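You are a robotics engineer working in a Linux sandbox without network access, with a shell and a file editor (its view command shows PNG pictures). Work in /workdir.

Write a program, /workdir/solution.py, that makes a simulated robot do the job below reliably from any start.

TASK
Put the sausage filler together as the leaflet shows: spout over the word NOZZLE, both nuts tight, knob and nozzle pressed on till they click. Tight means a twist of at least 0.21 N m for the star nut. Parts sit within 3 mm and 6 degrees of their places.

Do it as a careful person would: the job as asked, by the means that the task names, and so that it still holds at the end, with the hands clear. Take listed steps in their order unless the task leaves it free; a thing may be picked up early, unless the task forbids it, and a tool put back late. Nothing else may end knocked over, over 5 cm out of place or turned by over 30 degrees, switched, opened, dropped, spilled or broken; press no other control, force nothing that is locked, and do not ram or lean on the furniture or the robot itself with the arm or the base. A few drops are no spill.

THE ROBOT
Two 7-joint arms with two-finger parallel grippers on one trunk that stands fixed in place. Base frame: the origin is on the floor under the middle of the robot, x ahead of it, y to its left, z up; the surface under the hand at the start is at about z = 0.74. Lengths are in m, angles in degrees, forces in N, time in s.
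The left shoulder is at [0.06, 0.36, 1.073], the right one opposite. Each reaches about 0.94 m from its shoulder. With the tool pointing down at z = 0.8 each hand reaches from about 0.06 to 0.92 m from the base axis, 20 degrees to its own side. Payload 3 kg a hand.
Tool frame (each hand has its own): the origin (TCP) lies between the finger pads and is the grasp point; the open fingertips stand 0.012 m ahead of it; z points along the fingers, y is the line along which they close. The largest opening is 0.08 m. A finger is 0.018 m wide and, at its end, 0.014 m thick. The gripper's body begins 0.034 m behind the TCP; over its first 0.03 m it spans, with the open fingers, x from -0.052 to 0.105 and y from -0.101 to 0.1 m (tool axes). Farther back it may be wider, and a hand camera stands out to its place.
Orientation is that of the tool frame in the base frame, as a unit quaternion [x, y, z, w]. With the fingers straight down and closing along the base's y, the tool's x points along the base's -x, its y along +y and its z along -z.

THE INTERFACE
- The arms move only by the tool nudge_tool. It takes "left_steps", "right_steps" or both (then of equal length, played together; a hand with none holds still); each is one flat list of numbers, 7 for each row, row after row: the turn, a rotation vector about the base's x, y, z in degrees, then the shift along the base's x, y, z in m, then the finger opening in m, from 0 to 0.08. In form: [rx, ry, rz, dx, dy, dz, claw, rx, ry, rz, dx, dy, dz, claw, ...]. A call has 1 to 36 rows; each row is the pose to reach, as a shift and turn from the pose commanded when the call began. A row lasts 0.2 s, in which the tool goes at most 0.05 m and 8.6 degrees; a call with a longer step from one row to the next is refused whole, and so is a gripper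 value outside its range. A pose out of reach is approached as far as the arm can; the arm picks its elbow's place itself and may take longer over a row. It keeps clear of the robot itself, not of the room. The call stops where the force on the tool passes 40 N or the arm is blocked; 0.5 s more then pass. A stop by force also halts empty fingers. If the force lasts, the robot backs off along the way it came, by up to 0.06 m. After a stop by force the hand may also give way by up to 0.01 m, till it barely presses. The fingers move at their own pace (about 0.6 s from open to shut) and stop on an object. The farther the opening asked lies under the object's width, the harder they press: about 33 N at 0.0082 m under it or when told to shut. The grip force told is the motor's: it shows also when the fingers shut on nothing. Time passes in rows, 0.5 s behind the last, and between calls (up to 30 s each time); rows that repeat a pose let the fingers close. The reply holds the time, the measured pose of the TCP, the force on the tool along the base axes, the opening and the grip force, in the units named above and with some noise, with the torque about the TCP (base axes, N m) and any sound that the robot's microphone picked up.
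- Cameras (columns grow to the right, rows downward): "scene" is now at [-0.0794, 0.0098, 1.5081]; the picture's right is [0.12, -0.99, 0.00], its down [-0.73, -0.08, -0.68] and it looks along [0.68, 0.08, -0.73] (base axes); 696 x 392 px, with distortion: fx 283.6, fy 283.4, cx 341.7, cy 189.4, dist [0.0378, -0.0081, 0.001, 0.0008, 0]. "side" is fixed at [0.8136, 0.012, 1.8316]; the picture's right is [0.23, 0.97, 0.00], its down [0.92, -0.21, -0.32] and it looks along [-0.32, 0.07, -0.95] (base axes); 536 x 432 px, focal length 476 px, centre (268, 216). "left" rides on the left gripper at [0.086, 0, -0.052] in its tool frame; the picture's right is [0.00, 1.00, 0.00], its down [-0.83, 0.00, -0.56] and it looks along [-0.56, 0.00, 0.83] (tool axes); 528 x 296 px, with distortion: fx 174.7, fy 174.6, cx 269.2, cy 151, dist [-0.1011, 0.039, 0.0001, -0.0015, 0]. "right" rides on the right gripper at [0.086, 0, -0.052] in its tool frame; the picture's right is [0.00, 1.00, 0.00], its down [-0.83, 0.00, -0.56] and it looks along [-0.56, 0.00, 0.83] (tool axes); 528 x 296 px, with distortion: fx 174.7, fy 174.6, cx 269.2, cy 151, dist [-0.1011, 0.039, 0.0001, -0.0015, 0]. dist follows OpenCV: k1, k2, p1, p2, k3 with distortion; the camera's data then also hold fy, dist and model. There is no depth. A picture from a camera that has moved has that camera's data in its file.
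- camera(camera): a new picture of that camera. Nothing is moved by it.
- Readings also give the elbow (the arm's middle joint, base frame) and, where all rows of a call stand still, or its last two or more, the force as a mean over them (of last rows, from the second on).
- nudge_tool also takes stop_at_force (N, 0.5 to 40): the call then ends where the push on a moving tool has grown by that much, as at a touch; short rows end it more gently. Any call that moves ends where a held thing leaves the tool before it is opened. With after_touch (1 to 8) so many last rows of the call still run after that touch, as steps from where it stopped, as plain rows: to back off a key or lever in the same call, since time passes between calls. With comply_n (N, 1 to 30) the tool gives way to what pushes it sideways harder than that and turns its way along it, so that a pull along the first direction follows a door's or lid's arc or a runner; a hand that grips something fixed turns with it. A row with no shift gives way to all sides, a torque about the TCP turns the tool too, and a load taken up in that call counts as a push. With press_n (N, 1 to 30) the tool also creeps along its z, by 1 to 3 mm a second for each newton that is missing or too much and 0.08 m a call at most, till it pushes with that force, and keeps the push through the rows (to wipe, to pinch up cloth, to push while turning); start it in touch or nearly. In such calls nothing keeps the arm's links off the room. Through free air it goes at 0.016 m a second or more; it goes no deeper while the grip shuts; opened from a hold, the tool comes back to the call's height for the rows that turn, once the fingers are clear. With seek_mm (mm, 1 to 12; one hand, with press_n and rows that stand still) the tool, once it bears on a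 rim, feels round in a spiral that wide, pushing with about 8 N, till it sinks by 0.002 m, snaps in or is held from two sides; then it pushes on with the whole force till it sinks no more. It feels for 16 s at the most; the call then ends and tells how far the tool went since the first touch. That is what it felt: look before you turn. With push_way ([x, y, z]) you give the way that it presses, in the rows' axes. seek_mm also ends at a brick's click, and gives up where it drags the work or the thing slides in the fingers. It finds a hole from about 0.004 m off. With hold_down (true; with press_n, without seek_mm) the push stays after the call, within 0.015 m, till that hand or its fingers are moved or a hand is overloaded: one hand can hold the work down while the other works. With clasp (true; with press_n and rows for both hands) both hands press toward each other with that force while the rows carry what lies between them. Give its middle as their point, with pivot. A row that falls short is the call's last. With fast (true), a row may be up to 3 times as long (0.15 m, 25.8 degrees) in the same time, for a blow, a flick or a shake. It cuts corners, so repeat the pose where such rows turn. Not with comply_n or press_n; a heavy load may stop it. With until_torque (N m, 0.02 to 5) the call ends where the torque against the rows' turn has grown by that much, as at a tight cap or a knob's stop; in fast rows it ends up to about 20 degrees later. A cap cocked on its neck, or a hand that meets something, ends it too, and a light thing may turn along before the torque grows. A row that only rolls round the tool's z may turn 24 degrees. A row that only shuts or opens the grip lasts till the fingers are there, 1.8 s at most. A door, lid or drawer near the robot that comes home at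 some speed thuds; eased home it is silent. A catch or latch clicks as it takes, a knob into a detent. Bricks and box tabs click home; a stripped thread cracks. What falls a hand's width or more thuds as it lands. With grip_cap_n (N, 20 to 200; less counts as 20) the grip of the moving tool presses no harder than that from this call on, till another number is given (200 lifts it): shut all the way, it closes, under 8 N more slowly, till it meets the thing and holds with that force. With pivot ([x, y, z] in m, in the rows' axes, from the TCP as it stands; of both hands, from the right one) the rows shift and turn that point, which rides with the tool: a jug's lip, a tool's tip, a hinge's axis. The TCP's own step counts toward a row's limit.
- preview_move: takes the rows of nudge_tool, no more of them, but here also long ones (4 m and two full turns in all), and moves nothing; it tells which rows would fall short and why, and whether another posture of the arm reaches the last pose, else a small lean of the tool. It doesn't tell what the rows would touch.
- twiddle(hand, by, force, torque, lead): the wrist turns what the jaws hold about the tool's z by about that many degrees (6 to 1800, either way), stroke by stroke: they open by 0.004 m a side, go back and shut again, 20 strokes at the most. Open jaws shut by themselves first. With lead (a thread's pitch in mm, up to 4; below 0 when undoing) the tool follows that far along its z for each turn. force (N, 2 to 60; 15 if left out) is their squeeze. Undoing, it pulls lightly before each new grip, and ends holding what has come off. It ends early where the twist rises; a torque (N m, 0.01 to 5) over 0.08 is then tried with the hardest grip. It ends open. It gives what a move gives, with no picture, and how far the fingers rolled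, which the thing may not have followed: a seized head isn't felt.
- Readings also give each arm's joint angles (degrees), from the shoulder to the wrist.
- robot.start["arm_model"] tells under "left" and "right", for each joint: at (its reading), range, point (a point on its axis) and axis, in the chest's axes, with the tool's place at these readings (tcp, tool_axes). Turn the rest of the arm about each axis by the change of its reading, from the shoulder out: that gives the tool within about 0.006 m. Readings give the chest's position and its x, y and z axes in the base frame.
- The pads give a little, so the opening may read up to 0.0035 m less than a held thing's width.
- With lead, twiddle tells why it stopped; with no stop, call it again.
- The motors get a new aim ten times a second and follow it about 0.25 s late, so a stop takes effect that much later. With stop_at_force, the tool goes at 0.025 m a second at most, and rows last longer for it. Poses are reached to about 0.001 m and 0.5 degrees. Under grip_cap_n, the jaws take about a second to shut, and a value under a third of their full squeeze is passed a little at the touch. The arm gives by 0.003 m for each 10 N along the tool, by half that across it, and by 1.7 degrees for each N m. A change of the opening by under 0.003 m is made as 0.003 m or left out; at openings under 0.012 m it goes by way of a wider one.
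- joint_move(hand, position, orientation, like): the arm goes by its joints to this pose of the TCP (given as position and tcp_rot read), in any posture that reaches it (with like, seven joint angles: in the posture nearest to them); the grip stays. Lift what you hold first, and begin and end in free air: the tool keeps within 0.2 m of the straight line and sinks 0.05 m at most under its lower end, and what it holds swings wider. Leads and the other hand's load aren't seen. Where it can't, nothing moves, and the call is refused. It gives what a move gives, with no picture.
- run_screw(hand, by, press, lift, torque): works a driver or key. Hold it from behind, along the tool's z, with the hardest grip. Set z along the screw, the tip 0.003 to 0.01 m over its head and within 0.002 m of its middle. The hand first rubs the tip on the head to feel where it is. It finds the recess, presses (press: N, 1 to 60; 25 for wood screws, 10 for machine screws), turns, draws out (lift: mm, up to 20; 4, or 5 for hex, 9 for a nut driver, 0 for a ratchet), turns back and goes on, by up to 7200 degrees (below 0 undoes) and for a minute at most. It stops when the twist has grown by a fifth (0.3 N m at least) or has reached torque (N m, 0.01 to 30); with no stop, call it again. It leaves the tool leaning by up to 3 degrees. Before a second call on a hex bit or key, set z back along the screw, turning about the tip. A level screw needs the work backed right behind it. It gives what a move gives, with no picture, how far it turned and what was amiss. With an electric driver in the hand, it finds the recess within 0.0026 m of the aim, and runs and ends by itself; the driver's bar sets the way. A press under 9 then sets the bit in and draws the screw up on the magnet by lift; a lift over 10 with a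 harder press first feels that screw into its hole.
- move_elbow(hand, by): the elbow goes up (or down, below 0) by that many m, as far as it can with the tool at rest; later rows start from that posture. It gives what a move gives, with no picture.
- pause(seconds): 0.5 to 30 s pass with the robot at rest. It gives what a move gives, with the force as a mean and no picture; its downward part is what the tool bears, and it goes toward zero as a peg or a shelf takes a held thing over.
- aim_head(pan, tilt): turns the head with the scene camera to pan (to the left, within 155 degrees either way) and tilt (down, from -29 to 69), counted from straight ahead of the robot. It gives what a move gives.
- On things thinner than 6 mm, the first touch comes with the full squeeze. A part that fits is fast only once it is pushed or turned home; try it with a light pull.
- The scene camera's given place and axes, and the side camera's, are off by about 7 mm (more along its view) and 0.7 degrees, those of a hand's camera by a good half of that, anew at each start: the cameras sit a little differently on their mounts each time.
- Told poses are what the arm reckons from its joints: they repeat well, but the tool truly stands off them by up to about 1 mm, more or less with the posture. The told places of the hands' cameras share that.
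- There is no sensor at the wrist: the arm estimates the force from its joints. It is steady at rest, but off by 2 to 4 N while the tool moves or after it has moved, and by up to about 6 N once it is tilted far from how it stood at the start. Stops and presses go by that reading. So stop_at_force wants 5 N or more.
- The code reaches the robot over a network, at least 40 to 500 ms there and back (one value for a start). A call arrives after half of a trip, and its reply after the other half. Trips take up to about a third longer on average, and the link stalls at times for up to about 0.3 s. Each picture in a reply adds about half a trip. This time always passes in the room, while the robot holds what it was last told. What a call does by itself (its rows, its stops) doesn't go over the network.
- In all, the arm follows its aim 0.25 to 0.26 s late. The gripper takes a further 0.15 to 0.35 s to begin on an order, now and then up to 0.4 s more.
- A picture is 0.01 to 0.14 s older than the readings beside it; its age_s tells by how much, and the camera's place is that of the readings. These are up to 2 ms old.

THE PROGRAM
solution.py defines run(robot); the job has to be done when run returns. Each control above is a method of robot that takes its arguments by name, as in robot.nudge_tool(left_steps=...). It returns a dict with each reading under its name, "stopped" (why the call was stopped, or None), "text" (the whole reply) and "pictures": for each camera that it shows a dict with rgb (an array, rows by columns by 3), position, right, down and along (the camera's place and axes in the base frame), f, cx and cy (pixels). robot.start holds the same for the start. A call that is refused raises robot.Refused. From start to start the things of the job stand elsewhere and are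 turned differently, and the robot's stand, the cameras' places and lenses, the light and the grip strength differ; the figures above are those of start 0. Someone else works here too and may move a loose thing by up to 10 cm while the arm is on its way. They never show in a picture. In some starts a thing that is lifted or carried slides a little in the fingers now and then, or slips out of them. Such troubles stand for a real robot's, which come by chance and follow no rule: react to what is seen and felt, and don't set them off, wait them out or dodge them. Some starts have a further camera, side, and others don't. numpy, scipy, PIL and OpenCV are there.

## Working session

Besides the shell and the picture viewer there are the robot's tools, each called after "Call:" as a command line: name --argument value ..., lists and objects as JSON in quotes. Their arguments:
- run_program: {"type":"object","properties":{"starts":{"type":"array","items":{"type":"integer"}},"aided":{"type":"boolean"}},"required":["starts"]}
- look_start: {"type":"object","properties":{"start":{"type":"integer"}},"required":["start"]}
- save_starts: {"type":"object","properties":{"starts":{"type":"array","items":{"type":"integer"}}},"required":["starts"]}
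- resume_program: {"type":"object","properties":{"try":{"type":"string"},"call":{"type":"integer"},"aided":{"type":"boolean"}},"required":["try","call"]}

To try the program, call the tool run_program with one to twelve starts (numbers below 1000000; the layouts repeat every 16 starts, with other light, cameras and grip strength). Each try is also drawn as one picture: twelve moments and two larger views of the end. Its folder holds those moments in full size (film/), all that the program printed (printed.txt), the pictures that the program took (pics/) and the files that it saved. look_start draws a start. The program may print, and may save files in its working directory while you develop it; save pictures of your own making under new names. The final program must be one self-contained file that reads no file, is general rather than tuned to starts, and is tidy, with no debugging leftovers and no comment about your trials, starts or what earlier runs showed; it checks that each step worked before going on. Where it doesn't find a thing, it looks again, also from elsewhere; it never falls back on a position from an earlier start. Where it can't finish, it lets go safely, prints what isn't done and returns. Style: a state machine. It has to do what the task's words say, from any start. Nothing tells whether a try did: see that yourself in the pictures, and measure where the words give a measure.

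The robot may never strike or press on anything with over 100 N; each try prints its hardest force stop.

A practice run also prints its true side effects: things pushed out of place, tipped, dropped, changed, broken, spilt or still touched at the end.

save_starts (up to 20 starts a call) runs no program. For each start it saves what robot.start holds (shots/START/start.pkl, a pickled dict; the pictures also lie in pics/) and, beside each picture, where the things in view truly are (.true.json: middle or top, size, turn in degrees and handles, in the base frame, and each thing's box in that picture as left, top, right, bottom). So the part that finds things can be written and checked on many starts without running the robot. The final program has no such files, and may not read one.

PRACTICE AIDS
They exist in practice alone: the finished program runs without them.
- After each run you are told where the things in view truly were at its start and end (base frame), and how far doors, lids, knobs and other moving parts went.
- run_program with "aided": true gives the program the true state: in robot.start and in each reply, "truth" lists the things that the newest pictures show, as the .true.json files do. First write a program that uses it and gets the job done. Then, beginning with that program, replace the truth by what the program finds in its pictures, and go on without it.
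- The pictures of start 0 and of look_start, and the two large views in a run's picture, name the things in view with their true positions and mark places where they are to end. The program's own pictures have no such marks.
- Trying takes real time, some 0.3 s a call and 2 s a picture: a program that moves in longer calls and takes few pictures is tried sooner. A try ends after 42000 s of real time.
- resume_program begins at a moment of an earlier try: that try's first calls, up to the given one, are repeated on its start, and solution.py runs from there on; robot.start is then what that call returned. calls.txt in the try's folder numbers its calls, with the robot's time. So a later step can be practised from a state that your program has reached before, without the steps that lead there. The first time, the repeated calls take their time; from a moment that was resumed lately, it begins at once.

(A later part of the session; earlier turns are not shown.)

```bash
cd /workdir && sed -n 400,760p src/60_job.py
```

```text
            self.push_home(arm, step.push, way, self.way_left(load.pose))
        if step.kind == "bush" and 6 * MM < self.way_left(load.pose) < 14 * MM:
            self.feel_round(way)
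            self.push_home(arm, step.push, way, self.way_left(load.pose))
        if self.helper:
            self.helper.relax(-EZ)
        if step.kind == "nut":
            self.twiddle(arm, 360)
        elif step.push and step.kind != "plunger":
            self.see_load(arm.look())
            outside = self.way_left(load.pose) > step.mouth / 2
            if outside and self.rig.clicks == self.clicks and not self.on_its_way(load.pose):
                raise Setback(f"the {step.kind} has turned in the fingers")
        if step.kind == "ring":
            self.go(arm, raised(arm.pose, MM))
        self.let_go(-arm.pose[:3, 2])
        return State.CHECK

    def seek_in(self, way):
        """Takes the part through the seat's mouth, feeling round for it if need be; tells whether it went in."""
        step, load, arm = self.step, self.load, self.load.arm
        entered = max(step.mouth - 2.5 * MM, step.short + 3 * MM)
        self.feel(arm, self.tool_for(step.short - 4 * MM))
        if self.way_left(load.pose) > entered:
            self.feel_round(way)
            if step.kind != "nozzle" and load.part.tilt > 12:
                return False
            if step.kind == "bush" and self.way_left(load.pose) < entered:
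                # Back in line with the bar's hole, which also draws a leaning rod upright.
                for out in (max(self.way_left(load.pose) - 0.015, 13 * MM), 13 * MM):
                    self.feel(arm, self.tool_for(out), 12)
        left = self.way_left(load.pose)
        if step.short + 2 * MM < left < entered and not step.push:
            self.feel(arm, shifted(arm.pose, way * (left - step.short + 4 * MM)))
        return left < entered and (step.kind != "bar" or self.lies_level())

    def feel_round(self, way):
        arm = self.load.arm
        arm.push(8, way, seek_mm=4)
        self.mind_load()
        arm.relax(way)
        self.see_load(arm.look())

    def lies_level(self):
        """Whether the held bar is still level. It turns in the fingers if its far hole misses the rod."""
        self.see_load(self.load.arm.look())
        return self.load.part.tilt < 4

    def hop_in(self, way):
        """The same for the long plunger, which would tip in the fingers if it were rubbed on the rim."""
        step, load, arm = self.step, self.load, self.load.arm
        for aside in [np.zeros(3)] + [level(degrees) * 1.7 * MM for degrees in (0, 180, 60, 240, 120, 300)]:
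            self.edge_to(arm, shifted(self.tool_for(step.mouth + 3 * MM), aside))
            self.feel(arm, shifted(self.tool_for(step.mouth - 0.012), aside))
            if self.way_left(load.pose) > step.mouth - 6 * MM:
                arm.push(step.push, way, 1.0)
                self.mind_load()
                arm.relax(way)
            if self.way_left(load.pose) < step.mouth - 6 * MM:
                return True
            self.go(arm, raised(arm.pose, 5 * MM))
            self.see_load(arm.look())
        return False

    def push_home(self, arm, force, way, left):
        """Presses on till the part clicks or goes no farther."""
        start, clicks = arm.position, self.rig.clicks
        for _ in range(10):
            before = arm.position
            arm.push(force, way, 2.0 if left > 0.02 else 1.0)
            self.mind_load()
            stalled, past = (arm.position - before) @ way < 0.7 * MM, (arm.position - start) @ way > left + 5 * MM
            if self.rig.clicks > clicks or stalled or past:
                break
        arm.relax(way)

    def locate(self, step, part, views):
        """The part's place on its way into its seat, or where the hand left it, and how well it shows there."""
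        seat, others = self.scene.seat(step), self.scene.others(part)
        shape = SHAPES["rod"] if part.kind == "plunger" else part.shape

        def shown(place):
            """Bright steel is known by its edges alone; the plunger's rod counts the more, the more of it shows."""
            if part.kind == "plunger":
                bare, seated = (sum(len(outline_in(view, shape, t, others, 240)[0]) + 1 for view in views)
                                for t in (place, seat))
                return SEEN + (0.8 * agreement(shape, place, views, others) - SEEN) * bare / seated
            if part.kind == "barrel":
                return 0.47 * agreement(shape, place, views, others)
            return merit(part.kind, place, views, others, 0.5)

        spins = range(0, 72, 9) if step.kind == "nut" else [0]
        guesses = [spun(shifted(seat, seat[:3, 2] * out), spin)
                   for out in np.arange(0, step.clear + MM, 2 * MM) for spin in spins]
        prior = leeway([MM, MM, 2 * MM], [2, 2, 4], seat[:3, :3])
        places = [fit(shape, guess, views, prior, others, (3, 2, 1.5, 1.2))
                  for guess in (max(guesses, key=shown), part.pose)]
        in_line, left_there = ((place, shown(place)) for place in places)
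        if part.kind == "plunger" and self.on_its_way(places[1]) and self.way_left(places[1]) < step.mouth - 6 * MM:
            return in_line
        return left_there if left_there[1] > 1.15 * in_line[1] else in_line

    def check(self):
        """Sees where the part came to rest: in its seat, on its way in, or elsewhere."""
        step, part, scene = self.step, self.part, self.scene
        views = [self.hand.look()]
        self.unbrace()
        views += self.views_of(apply(scene.seat(step), part.shape.cloud), part, 2)
        if not self.track_stand(views):
            return State.PLAN
        place, score = self.locate(step, part, views)
        part.sure = score > SEEN
        if part.sure:
            part.pose, part.fell = place, False
        elif not part.fell:
            scene.drop(part)
        if not (part.sure and self.on_its_way(place)):
            return State.PLAN
        if step.kind == "nut":
            return State.SCREW
        seat = scene.seat(step)
        off = inverse(seat) @ place
        left = min(off[2, 3], self.felt)
        if step.kind in ("knob", "nozzle"):
            home = self.rig.clicks > self.clicks and left < 2 * HOME
        else:
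            home = left < (4 * HOME if step.kind == "ring" else HOME) and angle(off[:3, 2], EZ) < 4
        if not home:
            if self.tally("presses") % 4:
                return State.PRESS
            if left > 3 * MM or angle(off[:3, 2], EZ) > 6:
                self.choice = self.best_plan(scene, step, part) if step.kind in LOOSE_FITS else None
                self.offered, self.felt = False, NEVER
                return State.PICK if self.choice else State.GIVE_UP
        part.pose = spun(seat @ pose(off[:3, 3] * (1, 1, 0) * (step.base == "stand")), heading(off[:3, 0]))
        unsettled = self.done < 4 and self.counts[self.done, "setbacks"] + self.counts[self.done, "aims"] > 1
        if step.kind == "head" or (unsettled and self.tally("pinches") <= 2):
            return State.PINCH
        return self.advance()

    def pinch(self):
        """Brings the spout right over the word by shutting the fingers on it, which turns the head in its seat."""
        scene, first = self.scene, self.step.kind == "head"
        head = self.part if first else scene.fitted[1]
        straight = pose(head.pose[:3, 3], scene.stand.pose[:3, :3])
        planner = Planner(scene, self.arms, head)
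        ways = [(planner.strain(arm, tool, PINCH_OPENING) + 2 * (arm is not self.hand) + abs(tilt) / 15, arm, tool)
                for arm in self.arms for yaw, tilt in ((0, 0), (0, 12), (180, 0), (180, 12), (0, -45))
                for tool in [straight @ at_mm(-49, 0, 21.5, attitude(yaw, tilt))]]
        cost, arm, tool = min(ways, key=lambda way: way[0])
        if cost == NEVER:
            return (self.clear_away(head) if first else None) or self.advance()
        self.travel(arm, raised(tool, 0.04), PINCH_OPENING)
        self.edge_to(arm, raised(tool, 0.025))
        self.edge_to(arm, tool)
        arm.grip(0.0)
        width = arm.opening
        arm.grip(PINCH_OPENING)
        self.go(arm, raised(tool, 0.045), step=0.015)
        if 0.012 < width < 0.023:
            head.pose = straight
        elif first:
            head.sure = False
            return State.PLAN
        return self.advance()

    def advance(self):
        """Counts the part as fitted and turns to the next step."""
        self.scene.loose.remove(self.part)
        self.scene.fitted.append(self.part)
        self.done, self.clicks, self.felt, self.thread = self.done + 1, self.rig.clicks, NEVER, THREAD
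        self.scene.struck_at = self.scene.board_top
        return State.PLAN

    def press(self):
        """Presses the part home with the fingertips."""
        step, scene = self.step, self.scene
        bearing = Planner(scene, self.arms, self.part).bearing(step)
        if bearing is None:
            return State.CHECK
        arm, tool, opening = bearing
        way = -scene.seat(step)[:3, 2]
        self.travel(arm, shifted(tool, -way * 0.015), opening)
        if step.kind == "nozzle":
            self.brace()
        if self.feel(arm, shifted(tool, way * 0.01)):
            self.push_home(arm, min(step.push + 6, 30), way, self.way_left(self.part.pose))
            if step.kind != "nozzle":
                self.felt = self.way_left(shifted(self.part.pose, arm.position - tool[:3, 3]))
        self.go(arm, shifted(arm.pose, -way * 0.015), raised(shifted(arm.pose, -way * 0.015), 0.04), step=0.01)
        return State.CHECK

    # ------------------------------------------------------------ the nuts

    def twiddle(self, arm, degrees):
        """Turns the nut lightly and keeps count of the way that it has left."""
        reply = self.rig.call("twiddle", hand=arm.side, by=float(degrees), lead=PITCH)
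        self.thread = 0.0 if reply["stopped"] else self.thread - degrees / 360 * PITCH * MM
        arm.claw = arm.opening

    def see_nut(self, arm, nut):
        """How far the nut's foot stands over the bar, and how the nut is turned on the stand."""
        scene, view = self.scene, arm.look()
        others = scene.others(nut)
        guess = search(nut.shape, [spun(nut.pose, spin) for spin in range(0, 72, 6)], [view],
                       lattice((MM, MM), (MM, MM), (3 * MM, 0.5 * MM)), others)[0]
        prior = leeway([0.4 * MM, 0.4 * MM, 2 * MM], [0.3, 0.3, 5])
        nut.pose = fit(nut.shape, guess, [view], prior, others, (2, 1.5, 1.2))
        if merit("nut", nut.pose, [view], others) < 0.7 * SEEN or not self.track_stand([view], False):
            raise Setback("the nut doesn't show on its rod")
        return self.way_left(nut.pose), heading((inverse(scene.stand.pose) @ nut.pose)[:3, 0])

    def stroke_start(self, arm, nut):
        """The pose on the nut from which a stroke keeps the fingers away from the plunger's rod."""
        rotation = self.scene.stand.pose[:3, :3] @ attitude(STROKE / 2 - 90 * arm.sign)
        return pose(nut.pose[:3, 3] + EZ * NUT_GRIP, rotation)

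    def reach_round(self, nut):
        """Brings the open fingers round the nut; gives the arm."""
        arm = min(self.arms, key=lambda arm: arm.awkwardness(self.stroke_start(arm, nut)) + (arm is not self.hand))
        self.travel(arm, raised(self.stroke_start(arm, nut), 0.04), NUT_OPENING)
        self.see_nut(arm, nut)
        self.edge_to(arm, raised(self.stroke_start(arm, nut), 0.02))
        self.edge_to(arm, self.stroke_start(arm, nut))
        return arm

    def run_down(self, nut):
        """Screws the nut down to just over the bar. The count of its turns tells that more finely than a picture."""
        arm = self.reach_round(nut)
        for _ in range(8):
            seen = self.see_nut(arm, nut)[0]
            if abs(seen - self.thread) > 2.5 * MM:
                self.thread = seen
            if self.thread < 1.2 * MM:
                return self.go(arm, raised(arm.pose, 0.04), step=0.015)
            self.go(arm, self.stroke_start(arm, nut), claw=NUT_OPENING)
            self.twiddle(arm, min((self.thread / MM - 0.9) / PITCH * 360, 720))
            nut.pose = pose([*nut.pose[:2, 3], arm.position[2] - NUT_GRIP], nut.pose[:3, :3])
        raise Setback("the nut doesn't run down")

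    def tighten(self, nut):
        """Gives the nut up to two strokes with the hardest grip; tells whether it still followed one."""
        arm = self.reach_round(nut)
        spin, strokes = self.see_nut(arm, nut)[1], 0
        while strokes < 2:
            start, before = self.stroke_start(arm, nut), spin
            self.go(arm, start, within=0.5 * MM, claw=NUT_OPENING)
            arm.grip(0.0)
            end = raised(spun(start, STROKE), -PITCH * MM * STROKE / 360)
            stopped = arm.move(end, spin=6, until_torque=MOST_TWIST)
            arm.grip(NUT_OPENING)
            left, spin = self.see_nut(arm, nut)
            if stopped or abs(wrap(spin - before, PERIOD["nut"])) < 10:
                if left > 3 * MM:
                    raise Setback("the nut jams over the bar")
                break
            strokes += 1
        self.go(arm, raised(arm.pose, 0.04), step=0.015)
        return strokes > 0

    def screw(self):
        """The first nut stops short of the bar, which it would tilt; then both are tightened till neither gives."""
        self.run_down(self.part)
        nuts = [thing for thing in self.scene.fitted if thing.kind == "nut"] + [self.part]
        if len(nuts) == 1:
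            return self.advance()
        firm = 0
        for nut in nuts * 9:
            firm = 0 if self.tighten(nut) else firm + 1
            if firm == 2:
                return self.advance()
        return State.GIVE_UP

    # ------------------------------------------------------------ trouble and the end

    def recover(self):
        """After a setback: puts down what is held, brings the hands clear, and has things looked at again."""
        if self.tally("setbacks") > MOST_SETBACKS:
            return State.GIVE_UP
        if self.scene is None:
            return State.SURVEY
        if self.load and not self.come_out():
            return State.SET_DOWN
        self.come_clear()
        part, seat = self.part, self.scene.seat(self.step)
        if self.offered or (part and part.fell and flat((part.pose - seat)[:3, 3]) < 0.04):
            return State.CHECK
        if part in self.scene.loose and not isinstance(self.trouble, OutOfReach):
            part.sure = False
        return State.PLAN

    def come_out(self):
        """Lets the held part go if it is through its seat's mouth, and tells so; else draws it back into free air."""
        self.mind_load()
        load = self.load
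        if self.offered and self.on_its_way(load.pose) and self.way_left(load.pose) < self.step.mouth - 3 * MM:
            self.let_go(-load.arm.pose[:3, 2])
            return True
        way = self.scene.seat(self.step)[:3, 2] if self.offered else EZ
        self.offered = False
        self.feel(load.arm, shifted(load.arm.pose, way * 0.025), 15, 5 * MM)
        self.unbrace()
        return False

    def come_clear(self):
        """Lifts the empty hand that is at work, opening it first if it is shut on something."""
        arm = self.hand
        if arm.opening > arm.claw + 3 * MM and not isinstance(self.trouble, Slip):
            arm.grip(arm.opening + 0.012)
        if arm.position[2] < self.scene.rods_cleared + 0.06:
            self.feel(arm, raised(arm.pose, 0.045), 15, 5 * MM)
        self.unbrace()

    def review(self):
        """With the hands clear, sees that the parts on the outside are still in their seats."""
        scene = self.scene
        outside = np.vstack([apply(thing.pose, thing.shape.cloud) for thing in scene.fitted[-5:]])
        views = self.views_of(outside, None, 3)
        self.track_stand(views)
        amiss = []
        for step, part in list(zip(STEPS, scene.fitted[1:]))[-4:]:
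            place, score = self.locate(step, part, views)
            if score < 0.7 * SEEN or np.linalg.norm(place[:3, 3] - scene.seat(step)[:3, 3]) > 4 * MM:
                amiss.append(step.name)
        for arm in self.arms:
            self.park(arm)
        print("Not seen in place: " + ", ".join(amiss) + "." if amiss else "The sausage filler is put together.")
        return State.END

    def give_up(self):
        """Tells what isn't done, sets down what is held and takes the arms out of the way."""
        print(f"Not done: {', '.join(step.name for step in STEPS[self.done:]) or 'the last look at the filler'}.")
        if self.scene is None:
            return State.END
        for _ in range(4):
            try:
                if self.load and not self.come_out():
                    self.set_down()
                self.come_clear()
                for arm in self.arms:
                    self.park(arm)
                break
            except Exception as trouble:
                print(f"Setback while coming clear: {trouble}.")
        return State.END


def run(robot):
    Job(robot).run()
```

```bash
cd /workdir && cat src/[0-9]*.py > solution.py && python3 -c "import solution; print('ok')" && md5sum solution.py && cp solution.py tmp/solution_039.py && rm -rf tmp/src_039 && cp -r src tmp/src_039; rm -rf __pycache__; df -h /workdir | tail -1; du -sh runs
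```

```text
ok
88f62a1b6b9097dcc1550126fea28485  solution.py
/dev/vda        252G  4.3G   77G   6% /
2.8G	runs
```

Call:
run_program --starts '[76,77,78,79,80,81,82,83,84,85,86,87]'

```text
start 76: the program ran to its end; ended at 1643 s after 718 calls; force stops 0; side effects: none; picture: runs/039_start76/film.png
truly, at the start (base frame, m): outlet head middle [0.549, 0.35, 0.775], turned -90.0 degrees; sealing ring middle [0.395, 0.35, 0.762], turned -90.0 degrees; filler barrel middle [0.389, 0.247, 0.804], turned 45.0 degrees; plunger middle [0.608, 0.522, 0.835], turned -66.0 degrees; cross bar middle [0.57, -0.15, 0.772], turned -90.0 degrees; guide bush middle [0.367, 0.002, 0.762], turned -125.0 degrees; star nut middle [0.643, -0.189, 0.763], turned 88.0 degrees; star nut middle [0.463, -0.084, 0.763], turned -81.0 degrees; plunger knob middle [0.499, -0.195, 0.767], turned 25.0 degrees; filling nozzle middle [0.625, -0.135, 0.763], turned -127.0 degrees; filler stand middle [0.545, 0.13, 0.846], turned -90.0 degrees; leaflet middle [0.793, 0.141, 0.873], turned -96.0 degrees; grey chopping board middle [0.485, 0.13, 0.753], turned -90.0 degrees
truly, at the end (base frame, m): outlet head middle [0.535, 0.13, 0.791], turned -91.0 degrees; sealing ring middle [0.546, 0.13, 0.804], turned -121.0 degrees; filler barrel middle [0.547, 0.131, 0.859], turned 38.0 degrees; plunger middle [0.546, 0.131, 0.89], turned -95.0 degrees; cross bar middle [0.546, 0.13, 0.918], turned -90.0 degrees; guide bush middle [0.546, 0.131, 0.924], turned -90.0 degrees; star nut middle [0.545, 0.074, 0.935], turned 140.0 degrees; star nut middle [0.545, 0.186, 0.935], turned -88.0 degrees; plunger knob middle [0.546, 0.131, 0.975], turned 50.0 degrees; filling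 nozzle middle [0.463, 0.132, 0.785], turned -89.0 degrees; red checked napkin middle [0.647, -0.674, 0.76], its own corners [[0.701, -0.605, 0.741], [0.749, -0.69, 0.741], [0.528, -0.765, 0.746], [0.51, -0.689, 0.741]], 27% lying open; pepper pot middle [0.455, -0.555, 0.773], turned -90.0 degrees; salt pot middle [0.455, -0.635, 0.773], turned -90.0 degrees
Setback at the sealing ring: the fingers didn't shut on the ring.
The sausage filler is put together.

start 77: the program ran to its end; ended at 1406 s after 700 calls; force stops 1, the hardest at 40 N; side effects: none; picture: runs/039_start77/film.png
truly, at the start (base frame, m): outlet head middle [0.649, 0.25, 0.775], turned -90.0 degrees; sealing ring middle [0.495, 0.25, 0.762], turned -90.0 degrees; filler barrel middle [0.51, 0.54, 0.769], turned 2.0 degrees; plunger middle [0.742, 0.323, 0.835], turned -19.0 degrees; cross bar middle [0.67, -0.25, 0.772], turned -90.0 degrees; guide bush middle [0.444, -0.215, 0.762], turned -119.0 degrees; star nut middle [0.526, 0.057, 0.763], turned -26.0 degrees; star nut middle [0.722, -0.144, 0.763], turned -76.0 degrees; plunger knob middle [0.456, -0.105, 0.767], turned -23.0 degrees; filling nozzle middle [0.465, 0.09, 0.763], turned -152.0 degrees; grey chopping board middle [0.585, 0.03, 0.753], turned -90.0 degrees; filler stand middle [0.645, 0.03, 0.846], turned -90.0 degrees; leaflet middle [0.901, -0.029, 0.873], turned -97.0 degrees
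truly, at the end (base frame, m): outlet head middle [0.636, 0.03, 0.791], turned -88.0 degrees; sealing ring middle [0.647, 0.031, 0.804], turned -144.0 degrees; filler barrel middle [0.647, 0.032, 0.859], turned -34.0 degrees; plunger middle [0.646, 0.032, 0.89], turned -49.0 degrees; cross bar middle [0.647, 0.031, 0.918], turned -90.0 degrees; guide bush middle [0.647, 0.031, 0.924], turned -103.0 degrees; star nut middle [0.646, 0.087, 0.935], turned -79.0 degrees; star nut middle [0.647, -0.025, 0.935], turned -60.0 degrees; plunger knob middle [0.646, 0.032, 0.975], turned -38.0 degrees; filling nozzle middle [0.564, 0.029, 0.785], turned -88.0 degrees; pepper pot middle [0.555, -0.655, 0.773], turned -90.0 degrees; salt pot middle [0.555, -0.735, 0.773], turned -90.0 degrees; red checked napkin middle [0.747, -0.774, 0.76], its own corners [[0.801, -0.705, 0.741], [0.849, -0.79, 0.741], [0.629, -0.865, 0.746], [0.611, -0.789, 0.741]], 27% lying open
The sausage filler is put together.

start 78: the program ran to its end; ended at 960 s after 663 calls; force stops 0; side effects: none; picture: runs/039_start78/film.png
truly, at the start (base frame, m): outlet head middle [0.599, 0.25, 0.775], turned -90.0 degrees; sealing ring middle [0.445, 0.25, 0.762], turned -90.0 degrees; filler barrel middle [0.762, 0.375, 0.769], turned 87.0 degrees; plunger middle [0.383, 0.383, 0.835], turned 160.0 degrees; cross bar middle [0.62, -0.25, 0.772], turned -90.0 degrees; guide bush middle [0.661, -0.137, 0.762], turned -47.0 degrees; star nut middle [0.379, 0.015, 0.763], turned -139.0 degrees; star nut middle [0.476, -0.047, 0.763], turned 155.0 degrees; plunger knob middle [0.458, 0.019, 0.767], turned 92.0 degrees; filling nozzle middle [0.451, 0.161, 0.762], turned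 -122.0 degrees; filler stand middle [0.595, 0.03, 0.846], turned -90.0 degrees; grey chopping board middle [0.535, 0.03, 0.753], turned -90.0 degrees
truly, at the end (base frame, m): outlet head middle [0.585, 0.03, 0.791], turned -90.0 degrees; sealing ring middle [0.596, 0.03, 0.804], turned -143.0 degrees; filler barrel middle [0.595, 0.031, 0.859], turned -77.0 degrees; plunger middle [0.595, 0.031, 0.89], turned 111.0 degrees; cross bar middle [0.62, -0.247, 0.772], turned -90.0 degrees; guide bush middle [0.661, -0.137, 0.762], turned -47.0 degrees; star nut middle [0.379, 0.015, 0.763], turned -139.0 degrees; star nut middle [0.476, -0.047, 0.763], turned 155.0 degrees; plunger knob middle [0.458, 0.019, 0.767], turned 92.0 degrees; filling nozzle middle [0.451, 0.161, 0.763], turned -121.0 degrees; pepper pot middle [0.505, -0.655, 0.773], turned -90.0 degrees; salt pot middle [0.505, -0.735, 0.773], turned -90.0 degrees; red checked napkin middle [0.697, -0.774, 0.76], its own corners [[0.751, -0.705, 0.741], [0.799, -0.79, 0.741], [0.578, -0.865, 0.746], [0.56, -0.789, 0.741]], 27% lying open
Setback at the cross bar: the right hand can't reach that far.
Setback at the cross bar: the right hand can't reach that far.
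Not done: cross bar, guide bush, right star nut, left star nut, knob, nozzle.

start 79: the program ran to its end; ended at 1844 s after 868 calls; force stops 0; side effects: none; picture: runs/039_start79/film.png
truly, at the start (base frame, m): outlet head middle [0.549, 0.25, 0.775], turned -90.0 degrees; sealing ring middle [0.395, 0.25, 0.762], turned -90.0 degrees; filler barrel middle [0.327, 0.365, 0.804], turned -162.0 degrees; plunger middle [0.607, 0.4, 0.835], turned -160.0 degrees; cross bar middle [0.57, -0.25, 0.772], turned -90.0 degrees; guide bush middle [0.444, 0.149, 0.762], turned 153.0 degrees; star nut middle [0.417, -0.223, 0.763], turned -29.0 degrees; star nut middle [0.314, -0.22, 0.752], turned 129.0 degrees; plunger knob middle [0.439, 0.014, 0.767], turned 79.0 degrees; filling nozzle middle [0.634, 0.056, 0.762], turned 62.0 degrees; filler stand middle [0.545, 0.03, 0.846], turned -90.0 degrees; leaflet middle [0.798, -0.02, 0.873], turned -86.0 degrees; grey chopping board middle [0.485, 0.03, 0.753], turned -90.0 degrees
truly, at the end (base frame, m): outlet head middle [0.533, 0.031, 0.791], turned -91.0 degrees; sealing ring middle [0.544, 0.031, 0.804], turned -142.0 degrees; filler barrel middle [0.544, 0.03, 0.859], turned -165.0 degrees; plunger middle [0.545, 0.03, 0.89], turned 158.0 degrees; cross bar middle [0.544, 0.03, 0.918], turned -89.0 degrees; guide bush middle [0.545, 0.03, 0.924], turned 151.0 degrees; star nut middle [0.544, -0.025, 0.934], turned -151.0 degrees; star nut middle [0.543, 0.087, 0.935], turned -10.0 degrees; plunger knob middle [0.545, 0.03, 0.975], turned 30.0 degrees; filling nozzle middle [0.461, 0.032, 0.785], turned 93.0 degrees; pepper pot middle [0.455, -0.655, 0.773], turned -90.0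 degrees; red checked napkin middle [0.647, -0.774, 0.76], its own corners [[0.701, -0.705, 0.741], [0.749, -0.79, 0.741], [0.529, -0.865, 0.746], [0.511, -0.789, 0.741]], 27% lying open; salt pot middle [0.455, -0.735, 0.773], turned -90.0 degrees
Setback at the barrel: the barrel slipped out of the fingers.
Setback at the barrel: the barrel slipped out of the fingers.
The sausage filler is put together.

start 80: the program ran to its end; ended at 1438 s after 745 calls; force stops 0; side effects: none; picture: runs/039_start80/film.png
truly, at the start (base frame, m): outlet head middle [0.599, 0.25, 0.775], turned -90.0 degrees; sealing ring middle [0.445, 0.25, 0.762], turned -90.0 degrees; filler barrel middle [0.562, 0.452, 0.804], turned 8.0 degrees; plunger middle [0.673, 0.441, 0.835], turned -85.0 degrees; cross bar middle [0.62, -0.25, 0.772], turned -90.0 degrees; guide bush middle [0.455, 0.078, 0.762], turned 57.0 degrees; star nut middle [0.598, -0.121, 0.763], turned -30.0 degrees; star nut middle [0.471, -0.075, 0.763], turned -2.0 degrees; plunger knob middle [0.614, -0.391, 0.767], turned 55.0 degrees; filling nozzle middle [0.445, -0.245, 0.763], turned -27.0 degrees; filler stand middle [0.595, 0.03, 0.846], turned -90.0 degrees; grey chopping board middle [0.535, 0.03, 0.753], turned -90.0 degrees; leaflet middle [0.839, -0.002, 0.873], turned -87.0 degrees
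truly, at the end (base frame, m): outlet head middle [0.584, 0.031, 0.791], turned -92.0 degrees; sealing ring middle [0.596, 0.03, 0.804], turned -176.0 degrees; filler barrel middle [0.595, 0.03, 0.859], turned -42.0 degrees; plunger middle [0.595, 0.03, 0.89], turned -133.0 degrees; cross bar middle [0.595, 0.03, 0.918], turned -91.0 degrees; guide bush middle [0.595, 0.03, 0.924], turned 59.0 degrees; star nut middle [0.595, -0.025, 0.935], turned -94.0 degrees; star nut middle [0.596, 0.087, 0.935], turned 20.0 degrees; plunger knob middle [0.595, 0.03, 0.975], turned 99.0 degrees; filling nozzle middle [0.512, 0.033, 0.785], turned -93.0 degrees; pepper pot middle [0.505, -0.655, 0.773], turned -90.0 degrees; salt pot middle [0.505, -0.735, 0.773], turned -90.0 degrees; red checked napkin middle [0.697, -0.774, 0.76], its own corners [[0.751, -0.705, 0.741], [0.799, -0.79, 0.741], [0.578, -0.865, 0.746], [0.56, -0.789, 0.741]], 27% lying open
Setback at the sealing ring: the ring slipped out of the fingers.
Setback at the left star nut: the nut slipped out of the fingers.
The sausage filler is put together.

start 81: the program ran to its end; ended at 1486 s after 736 calls; force stops 0; side effects: none; picture: runs/039_start81/film.png
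truly, at the start (base frame, m): outlet head middle [0.649, 0.25, 0.775], turned -90.0 degrees; sealing ring middle [0.495, 0.25, 0.762], turned -90.0 degrees; filler barrel middle [0.463, 0.087, 0.804], turned 97.0 degrees; plunger middle [0.484, 0.322, 0.835], turned -4.0 degrees; cross bar middle [0.67, -0.25, 0.772], turned -90.0 degrees; guide bush middle [0.719, -0.117, 0.762], turned -142.0 degrees; star nut middle [0.736, -0.216, 0.763], turned -168.0 degrees; star nut middle [0.532, -0.02, 0.763], turned -106.0 degrees; plunger knob middle [0.513, -0.377, 0.767], turned 0.0 degrees; filling nozzle middle [0.521, -0.114, 0.763], turned -34.0 degrees; filler stand middle [0.645, 0.03, 0.846], turned -90.0 degrees; grey chopping board middle [0.585, 0.03, 0.753], turned -90.0 degrees; leaflet middle [0.904, 0.034, 0.873], turned -95.0 degrees; pepper pot middle [0.555, -0.655, 0.773], turned -90.0 degrees; salt pot middle [0.555, -0.735, 0.773], turned -90.0 degrees
truly, at the end (base frame, m): outlet head middle [0.636, 0.03, 0.791], turned -91.0 degrees; filler barrel middle [0.646, 0.029, 0.859], turned 100.0 degrees; plunger middle [0.647, 0.029, 0.89], turned -32.0 degrees; cross bar middle [0.647, 0.03, 0.918], turned -91.0 degrees; guide bush middle [0.647, 0.03, 0.924], turned -67.0 degrees; star nut middle [0.645, -0.026, 0.935], turned -168.0 degrees; star nut middle [0.647, 0.086, 0.935], turned -123.0 degrees; plunger knob middle [0.647, 0.029, 0.975], turned 33.0 degrees; filling nozzle middle [0.564, 0.031, 0.785], turned -91.0 degrees; pepper pot middle [0.555, -0.655, 0.773], turned -90.0 degrees; salt pot middle [0.555, -0.735, 0.773], turned -90.0 degrees; red checked napkin middle [0.747, -0.774, 0.76], its own corners [[0.801, -0.705,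 0.741], [0.849, -0.79, 0.741], [0.628, -0.865, 0.746], [0.61, -0.789, 0.741]], 27% lying open
Setback at the sealing ring: the ring slipped out of the fingers.
Setback at the sealing ring: the ring slipped out of the fingers.
The sausage filler is put together.

start 82: the program ran to its end; ended at 1591 s after 721 calls; force stops 0; side effects: none; picture: runs/039_start82/film.png
truly, at the start (base frame, m): outlet head middle [0.499, 0.15, 0.775], turned -90.0 degrees; sealing ring middle [0.345, 0.15, 0.762], turned -90.0 degrees; filler barrel middle [0.438, 0.346, 0.804], turned 50.0 degrees; plunger middle [0.349, 0.297, 0.835], turned -80.0 degrees; cross bar middle [0.52, -0.35, 0.772], turned -90.0 degrees; guide bush middle [0.611, -0.383, 0.754], turned -89.0 degrees; star nut middle [0.349, -0.212, 0.763], turned 14.0 degrees; star nut middle [0.412, -0.386, 0.763], turned -6.0 degrees; plunger knob middle [0.533, -0.235, 0.767], turned 145.0 degrees; filling nozzle middle [0.438, -0.251, 0.763], turned -70.0 degrees; filler stand middle [0.495, -0.07, 0.846], turned -90.0 degrees; grey chopping board middle [0.435, -0.07, 0.753], turned -90.0 degrees; leaflet middle [0.737, -0.107, 0.873], turned -95.0 degrees
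truly, at the end (base frame, m): outlet head middle [0.486, -0.07, 0.791], turned -89.0 degrees; sealing ring middle [0.497, -0.07, 0.804], turned -120.0 degrees; filler barrel middle [0.497, -0.07, 0.859], turned 16.0 degrees; plunger middle [0.497, -0.071, 0.89], turned -114.0 degrees; cross bar middle [0.496, -0.07, 0.918], turned -90.0 degrees; guide bush middle [0.497, -0.07, 0.924], turned 120.0 degrees; star nut middle [0.496, -0.014, 0.935], turned 15.0 degrees; star nut middle [0.495, -0.126, 0.935], turned -25.0 degrees; plunger knob middle [0.497, -0.071, 0.975], turned 141.0 degrees; filling nozzle middle [0.414, -0.07, 0.785], turned 90.0 degrees; pepper pot middle [0.405, -0.755, 0.773], turned -90.0 degrees; red checked napkin middle [0.597, -0.874, 0.76], its own corners [[0.651, -0.805, 0.741], [0.699, -0.89, 0.741], [0.479, -0.965, 0.746], [0.461, -0.889, 0.741]], 27% lying open
The sausage filler is put together.

start 83: the program ran to its end; ended at 1313 s after 679 calls; force stops 0; side effects: none; picture: runs/039_start83/film.png
truly, at the start (base frame, m): outlet head middle [0.699, 0.2, 0.775], turned -90.0 degrees; sealing ring middle [0.545, 0.2, 0.762], turned -90.0 degrees; filler barrel middle [0.766, 0.36, 0.804], turned 166.0 degrees; plunger middle [0.589, 0.372, 0.835], turned 59.0 degrees; cross bar middle [0.72, -0.3, 0.772], turned -90.0 degrees; guide bush middle [0.477, -0.214, 0.762], turned 148.0 degrees; star nut middle [0.514, -0.093, 0.763], turned -75.0 degrees; star nut middle [0.516, -0.424, 0.763], turned -61.0 degrees; plunger knob middle [0.58, -0.344, 0.767], turned 126.0 degrees; filling nozzle middle [0.56, -0.033, 0.763], turned 15.0 degrees; filler stand middle [0.695, -0.02, 0.846], turned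 -90.0 degrees; grey chopping board middle [0.635, -0.02, 0.753], turned -90.0 degrees
truly, at the end (base frame, m): outlet head middle [0.687, -0.019, 0.791], turned -90.0 degrees; sealing ring middle [0.698, -0.018, 0.804], turned -136.0 degrees; filler barrel middle [0.698, -0.019, 0.859], turned 127.0 degrees; plunger middle [0.698, -0.019, 0.89], turned 14.0 degrees; cross bar middle [0.698, -0.019, 0.918], turned -90.0 degrees; guide bush middle [0.698, -0.019, 0.924], turned 169.0 degrees; star nut middle [0.698, 0.036, 0.935], turned -74.0 degrees; star nut middle [0.697, -0.076, 0.935], turned -74.0 degrees; plunger knob middle [0.698, -0.019, 0.975], turned 157.0 degrees; filling nozzle middle [0.615, -0.019, 0.785], turned 90.0 degrees; pepper pot middle [0.605, -0.705, 0.773], turned -90.0 degrees; salt pot middle [0.605, -0.785, 0.773], turned -90.0 degrees; red checked napkin middle [0.797, -0.824, 0.76], its own corners [[0.851, -0.755, 0.741], [0.899, -0.84, 0.741], [0.679, -0.915, 0.746], [0.661, -0.839, 0.741]], 27% lying open
The sausage filler is put together.

start 84: the program ran to its end; ended at 1438 s after 655 calls; force stops 0; side effects: none; picture: runs/039_start84/film.png
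truly, at the start (base frame, m): outlet head middle [0.649, 0.2, 0.775], turned -90.0 degrees; sealing ring middle [0.495, 0.2, 0.762], turned -90.0 degrees; filler barrel middle [0.711, 0.298, 0.804], turned -172.0 degrees; plunger middle [0.584, 0.353, 0.835], turned -132.0 degrees; cross bar middle [0.67, -0.3, 0.772], turned -90.0 degrees; guide bush middle [0.588, -0.296, 0.762], turned -54.0 degrees; star nut middle [0.721, -0.267, 0.763], turned -8.0 degrees; star nut middle [0.572, -0.42, 0.763], turned 150.0 degrees; plunger knob middle [0.487, -0.027, 0.767], turned 4.0 degrees; filling nozzle middle [0.779, -0.064, 0.751], turned 4.0 degrees; filler stand middle [0.645, -0.02, 0.846], turned -90.0 degrees; grey chopping board middle [0.585, -0.02, 0.753], turned -90.0 degrees; leaflet middle [0.89, 0.055, 0.873], turned -89.0 degrees
truly, at the end (base frame, m): outlet head middle [0.635, -0.02, 0.791], turned -87.0 degrees; sealing ring middle [0.646, -0.019, 0.804], turned -133.0 degrees; filler barrel middle [0.646, -0.019, 0.859], turned 159.0 degrees; plunger middle [0.646, -0.02, 0.89], turned -161.0 degrees; cross bar middle [0.645, -0.02, 0.918], turned 90.0 degrees; guide bush middle [0.646, -0.02, 0.924], turned -30.0 degrees; star nut middle [0.645, 0.036, 0.935], turned -82.0 degrees; star nut middle [0.646, -0.076, 0.935], turned 135.0 degrees; plunger knob middle [0.646, -0.019, 0.975], turned 3.0 degrees; filling nozzle middle [0.793, -0.079, 0.751], turned 16.0 degrees; pepper pot middle [0.555, -0.705, 0.773], turned -90.0 degrees; salt pot middle [0.555, -0.785, 0.773], turned -90.0 degrees; red checked napkin middle [0.747, -0.824, 0.76], its own corners [[0.801, -0.755, 0.741], [0.849, -0.84, 0.741], [0.629, -0.915, 0.746], [0.611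, -0.839, 0.741]], 27% lying open
Not done: nozzle.

start 85: the program ran to its end; ended at 2161 s after 1350 calls; force stops 1, the hardest at 40 N; side effects: filler nut1 on the floor; picture: runs/039_start85/film.png
truly, at the start (base frame, m): outlet head middle [0.549, 0.15, 0.775], turned -90.0 degrees; sealing ring middle [0.395, 0.15, 0.762], turned -90.0 degrees; filler barrel middle [0.64, 0.267, 0.804], turned -8.0 degrees; plunger middle [0.36, 0.034, 0.835], turned -33.0 degrees; cross bar middle [0.57, -0.35, 0.772], turned -90.0 degrees; guide bush middle [0.615, -0.212, 0.762], turned 28.0 degrees; star nut middle [0.327, -0.202, 0.763], turned 24.0 degrees; star nut middle [0.313, -0.307, 0.754], turned 76.0 degrees; plunger knob middle [0.477, -0.473, 0.767], turned 159.0 degrees; filling nozzle middle [0.416, -0.299, 0.762], turned 87.0 degrees; filler stand middle [0.545, -0.07, 0.846], turned -90.0 degrees; grey chopping board middle [0.485, -0.07, 0.753], turned -90.0 degrees; leaflet middle [0.818, -0.051, 0.873], turned -98.0 degrees
truly, at the end (base frame, m): outlet head middle [0.532, -0.063, 0.791], turned -92.0 degrees; sealing ring middle [0.543, -0.063, 0.804], turned -120.0 degrees; filler barrel middle [0.543, -0.062, 0.859], turned -18.0 degrees; plunger middle [0.543, -0.062, 0.894], turned -16.0 degrees; cross bar middle [0.543, -0.062, 0.918], turned -94.0 degrees; guide bush middle [0.543, -0.062, 0.924], turned -44.0 degrees; star nut middle [0.539, -0.118, 0.935], turned 164.0 degrees; star nut middle [-0.325, -1.281, 0.014], turned -172.0 degrees; plunger knob middle [0.477, -0.468, 0.767], turned 158.0 degrees; filling nozzle middle [0.408, -0.161, 0.762], turned 98.0 degrees; pepper pot middle [0.455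, -0.755, 0.773], turned -90.0 degrees; salt pot middle [0.455, -0.835, 0.773], turned -90.0 degrees; red checked napkin middle [0.647, -0.874, 0.76], its own corners [[0.701, -0.805, 0.741], [0.749, -0.89, 0.741], [0.529, -0.965, 0.746], [0.511, -0.889, 0.741]], 27% lying open
Setback at the left star nut: the nut slipped out of the fingers.
Setback at the left star nut: the fingers didn't shut on the nut.
Not done: left star nut, knob, nozzle.

start 86: the program ran to its end; ended at 1585 s after 869 calls; force stops 0; side effects: none; picture: runs/039_start86/film.png
truly, at the start (base frame, m): outlet head middle [0.649, 0.35, 0.775], turned -90.0 degrees; sealing ring middle [0.495, 0.35, 0.762], turned -90.0 degrees; filler barrel middle [0.819, 0.455, 0.769], turned 91.0 degrees; plunger middle [0.476, 0.212, 0.835], turned -48.0 degrees; cross bar middle [0.67, -0.15, 0.772], turned -90.0 degrees; guide bush middle [0.504, -0.285, 0.762], turned 41.0 degrees; star nut middle [0.728, -0.135, 0.763], turned -46.0 degrees; star nut middle [0.592, -0.317, 0.755], turned 4.0 degrees; plunger knob middle [0.455, 0.04, 0.767], turned 148.0 degrees; filling nozzle middle [0.542, -0.07, 0.762], turned 7.0 degrees; filler stand middle [0.645, 0.13, 0.846], turned -90.0 degrees; grey chopping board middle [0.585, 0.13, 0.753], turned -90.0 degrees; leaflet middle [0.885, 0.066, 0.873], turned -85.0 degrees
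truly, at the end (base frame, m): outlet head middle [0.635, 0.131, 0.791], turned -90.0 degrees; sealing ring middle [0.646, 0.131, 0.804], turned -153.0 degrees; filler barrel middle [0.646, 0.131, 0.859], turned -65.0 degrees; plunger middle [0.647, 0.13, 0.89], turned -51.0 degrees; cross bar middle [0.646, 0.131, 0.918], turned -90.0 degrees; guide bush middle [0.646, 0.131, 0.924], turned 89.0 degrees; star nut middle [0.646, 0.186, 0.935], turned -5.0 degrees; star nut middle [0.645, 0.074, 0.935], turned -43.0 degrees; plunger knob middle [0.647, 0.13, 0.975], turned 166.0 degrees; filling nozzle middle [0.563, 0.131, 0.785], turned 90.0 degrees; pepper pot middle [0.555, -0.555, 0.773], turned -90.0 degrees; salt pot middle [0.555, -0.635, 0.773], turned -90.0 degrees; red checked napkin middle [0.747, -0.674, 0.76], its own corners [[0.801, -0.605, 0.741], [0.849, -0.69, 0.741], [0.628, -0.765, 0.746], [0.61, -0.689, 0.741]], 27% lying open
The sausage filler is put together.

start 87: the program ran to its end; ended at 1349 s after 726 calls; force stops 0; side effects: none; picture: runs/039_start87/film.png
truly, at the start (base frame, m): outlet head middle [0.649, 0.25, 0.775], turned -90.0 degrees; sealing ring middle [0.495, 0.25, 0.762], turned -90.0 degrees; filler barrel middle [0.74, 0.364, 0.804], turned 146.0 degrees; plunger middle [0.567, 0.374, 0.835], turned 28.0 degrees; cross bar middle [0.67, -0.25, 0.772], turned -90.0 degrees; guide bush middle [0.613, -0.335, 0.762], turned -177.0 degrees; star nut middle [0.734, -0.132, 0.763], turned 99.0 degrees; star nut middle [0.527, -0.061, 0.763], turned 113.0 degrees; plunger knob middle [0.411, -0.291, 0.758], turned 161.0 degrees; filling nozzle middle [0.554, -0.417, 0.758], turned -16.0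 degrees; filler stand middle [0.645, 0.03, 0.846], turned -90.0 degrees; grey chopping board middle [0.585, 0.03, 0.753], turned -90.0 degrees; leaflet middle [0.91, -0.013, 0.873], turned -90.0 degrees
truly, at the end (base frame, m): outlet head middle [0.634, 0.031, 0.791], turned -92.0 degrees; sealing ring middle [0.645, 0.031, 0.804], turned -144.0 degrees; filler barrel middle [0.645, 0.032, 0.859], turned 110.0 degrees; plunger middle [0.645, 0.032, 0.89], turned -19.0 degrees; cross bar middle [0.645, 0.031, 0.918], turned -91.0 degrees; guide bush middle [0.645, 0.032, 0.924], turned -146.0 degrees; star nut middle [0.644, -0.025, 0.935], turned 83.0 degrees; star nut middle [0.645, 0.087, 0.935], turned 103.0 degrees; plunger knob middle [0.645, 0.032, 0.975], turned -111.0 degrees; filling nozzle middle [0.562, 0.033, 0.785], turned -92.0 degrees; pepper pot middle [0.555, -0.655, 0.773], turned -90.0 degrees; salt pot middle [0.555, -0.735, 0.773], turned -90.0 degrees; red checked napkin middle [0.747, -0.774, 0.76], its own corners [[0.801, -0.705, 0.741], [0.849, -0.79, 0.741], [0.628, -0.865, 0.746], [0.61, -0.789, 0.741]], 27% lying open
The sausage filler is put together.
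```

```bash
cd /workdir && md5sum solution.py; ls runs/039_start78; cat runs/039_start78/printed.txt; tail -150 runs/039_start78/calls.txt | cut -c1-200; cat pm.py rb.py
```

```text
88f62a1b6b9097dcc1550126fea28485  solution.py
calls.txt
film
film.png
pics
printed.txt
solution.py
Setback at the cross bar: the right hand can't reach that far.
Setback at the cross bar: the right hand can't reach that far.
Not done: cross bar, guide bush, right star nut, left star nut, knob, nozzle.
514 751.5 s preview_move
515 754.1 s nudge_tool
516 754.2 s camera
517 754.6 s preview_move
518 757.4 s nudge_tool
519 757.5 s camera
520 757.8 s preview_move
521 759.8 s nudge_tool
522 759.9 s camera
523 764.3 s preview_move
524 766.9 s nudge_tool
525 767.0 s camera
526 767.2 s preview_move
527 769.6 s nudge_tool
528 769.7 s camera
529 769.9 s preview_move
530 773.9 s nudge_tool
531 774.0 s camera
532 775.0 s preview_move
533 778.0 s nudge_tool
534 778.1 s camera
535 778.3 s preview_move
536 780.7 s nudge_tool
537 780.8 s camera
538 781.0 s preview_move
539 783.4 s nudge_tool
540 783.5 s camera
541 785.9 s preview_move
542 790.7 s nudge_tool
543 790.8 s camera
544 791.3 s preview_move
545 795.4 s nudge_tool
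546 795.5 s camera
547 796.4 s preview_move
548 802.4 s nudge_tool
549 804.2 s nudge_tool
550 804.3 s camera
551 804.8 s preview_move
552 808.0 s nudge_tool
553 808.1 s camera
554 822.6 s preview_move
555 827.6 s nudge_tool
556 827.7 s preview_move
557 830.1 s nudge_tool
558 830.3 s camera
559 830.4 s preview_move
560 833.0 s nudge_tool
561 833.2 s camera
562 833.3 s preview_move
563 838.1 s nudge_tool
564 838.2 s camera
565 838.5 s preview_move
566 841.3 s nudge_tool
567 841.4 s camera
568 841.8 s preview_move
569 844.6 s nudge_tool
570 844.7 s camera
571 844.9 s preview_move
572 846.9 s nudge_tool
573 847.0 s camera
574 847.2 s preview_move
575 850.8 s nudge_tool
576 850.9 s preview_move
577 853.9 s nudge_tool
578 854.0 s camera
579 854.2 s preview_move
580 856.8 s nudge_tool
581 856.9 s camera
582 857.1 s preview_move
583 861.9 s nudge_tool
584 862.0 s camera
585 862.4 s preview_move
586 865.1 s nudge_tool
587 865.2 s camera
588 865.6 s preview_move
589 868.6 s nudge_tool
590 868.7 s camera
591 868.9 s preview_move
592 870.9 s nudge_tool
593 871.0 s camera
594 875.1 s preview_move
595 878.1 s nudge_tool
596 878.2 s camera
597 878.4 s preview_move
598 880.4 s nudge_tool
599 880.5 s camera
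600 880.6 s preview_move
601 883.9 s nudge_tool
602 884.0 s camera
603 884.8 s preview_move
604 888.0 s nudge_tool
605 888.1 s preview_move
606 890.5 s nudge_tool
607 890.6 s camera
608 890.8 s preview_move
609 893.4 s nudge_tool
610 893.5 s camera
611 893.7 s preview_move
612 898.5 s nudge_tool
613 898.6 s camera
614 898.9 s preview_move
615 901.5 s nudge_tool
616 901.6 s camera
617 902.0 s preview_move
618 904.8 s nudge_tool
619 904.9 s camera
620 905.1 s preview_move
621 907.1 s nudge_tool
622 907.2 s camera
623 907.4 s preview_move
624 911.0 s nudge_tool
625 911.4 s preview_move
626 914.3 s nudge_tool
627 914.4 s camera
628 914.6 s preview_move
629 917.2 s nudge_tool
630 917.3 s camera
631 917.5 s preview_move
632 922.3 s nudge_tool
633 922.4 s camera
634 922.7 s preview_move
635 925.3 s nudge_tool
636 925.4 s camera
637 925.8 s preview_move
638 928.6 s nudge_tool
639 928.7 s camera
640 928.9 s preview_move
641 930.9 s nudge_tool
642 931.0 s camera
643 935.5 s preview_move
644 938.1 s nudge_tool
645 938.2 s camera
646 938.4 s preview_move
647 940.4 s nudge_tool
648 940.5 s camera
649 940.6 s preview_move
650 943.9 s nudge_tool
651 944.0 s camera
652 945.0 s preview_move
653 948.0 s nudge_tool
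654 948.1 s camera
655 948.2 s preview_move
656 950.6 s nudge_tool
657 950.8 s camera
658 950.9 s preview_move
659 953.3 s nudge_tool
660 953.5 s camera
661 957.0 s nudge_tool
662 957.1 s preview_move
663 959.9 s nudge_tool
# pm.py run_dir out cols width call... : montage of a run's own pictures
import sys,glob,json,cv2,numpy as np
d,cols,w=sys.argv[1],int(sys.argv[2]),int(sys.argv[3]); ims=[]
P=sorted((f for f in glob.glob(f'runs/{d}/pics/*.png') if '/000_' not in f),key=lambda f:int(f.split('/')[-1].split('_')[0]))
C=[l.split()[0] for l in open(f'runs/{d}/calls.txt') if 'camera' in l]
for n in sys.argv[4:]:
    f=P[C.index(n)]; im=cv2.imread(f); j=json.load(open(f[:-3]+'json'))
    im=cv2.resize(im,(w,round(w*296/528)),interpolation=cv2.INTER_CUBIC); cv2.putText(im,f"{n} {np.round(j['position'],3)}",(3,12),0,.42,(0,255,255),1); ims.append(im)
while len(ims)%cols: ims.append(ims[0]*0)
cv2.imwrite('tmp/pm.png',np.vstack([np.hstack(ims[i:i+cols]) for i in range(0,len(ims),cols)]))
# rebuild a job's scene from a run folder without log.pkl
import glob,json,pickle,types,sys,cv2,numpy as np
def load(d='src'):
    m=types.ModuleType('M'+d.replace('/','_')); sys.modules[m.__name__]=m; exec(compile(''.join(open(f).read() for f in sorted(glob.glob(d+'/[0-9]*.py'))),d,'exec'),m.__dict__); return m
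START=pickle.load(open('shots/0/start.pkl','rb'))
class R: start=START
class Run:
    def __init__(s,d,M):
        s.M=M; s.P=sorted((f for f in glob.glob(f'runs/{d}/pics/*.png') if '/000_' not in f),key=lambda f:int(f.split('/')[-1].split('_')[0]))
        s.C=[int(l.split()[0]) for l in open(f'runs/{d}/calls.txt') if 'camera' in l]
        s.j=j=M.Job(R()); V=[c for c,f in zip(s.C,s.P) if 'scene' not in f][:12]
        groups=[[s.view(c,v[4]) for c,v in zip(V[k:k+6],M.SURVEY_VIEWS)] for k in (0,6)]
        j.scene=j.take_stock(groups,j.calibrate(groups))
    def view(s,c,opening):
        f=s.P[s.C.index(c)]; p=json.load(open(f[:-3]+'json')); p['rgb']=cv2.imread(f)[...,::-1].copy()
        arm=s.j.arms['right' in f.split('/')[-1]]
        return s.M.View(p,arm.mount,opening,arm.grey)
    def fit(s,n):
        j=s.j
        for _ in range(n):
            j.part=j.parts_in_order()[0]; j.part.pose=j.scene.seat(j.step); j.advance()
```

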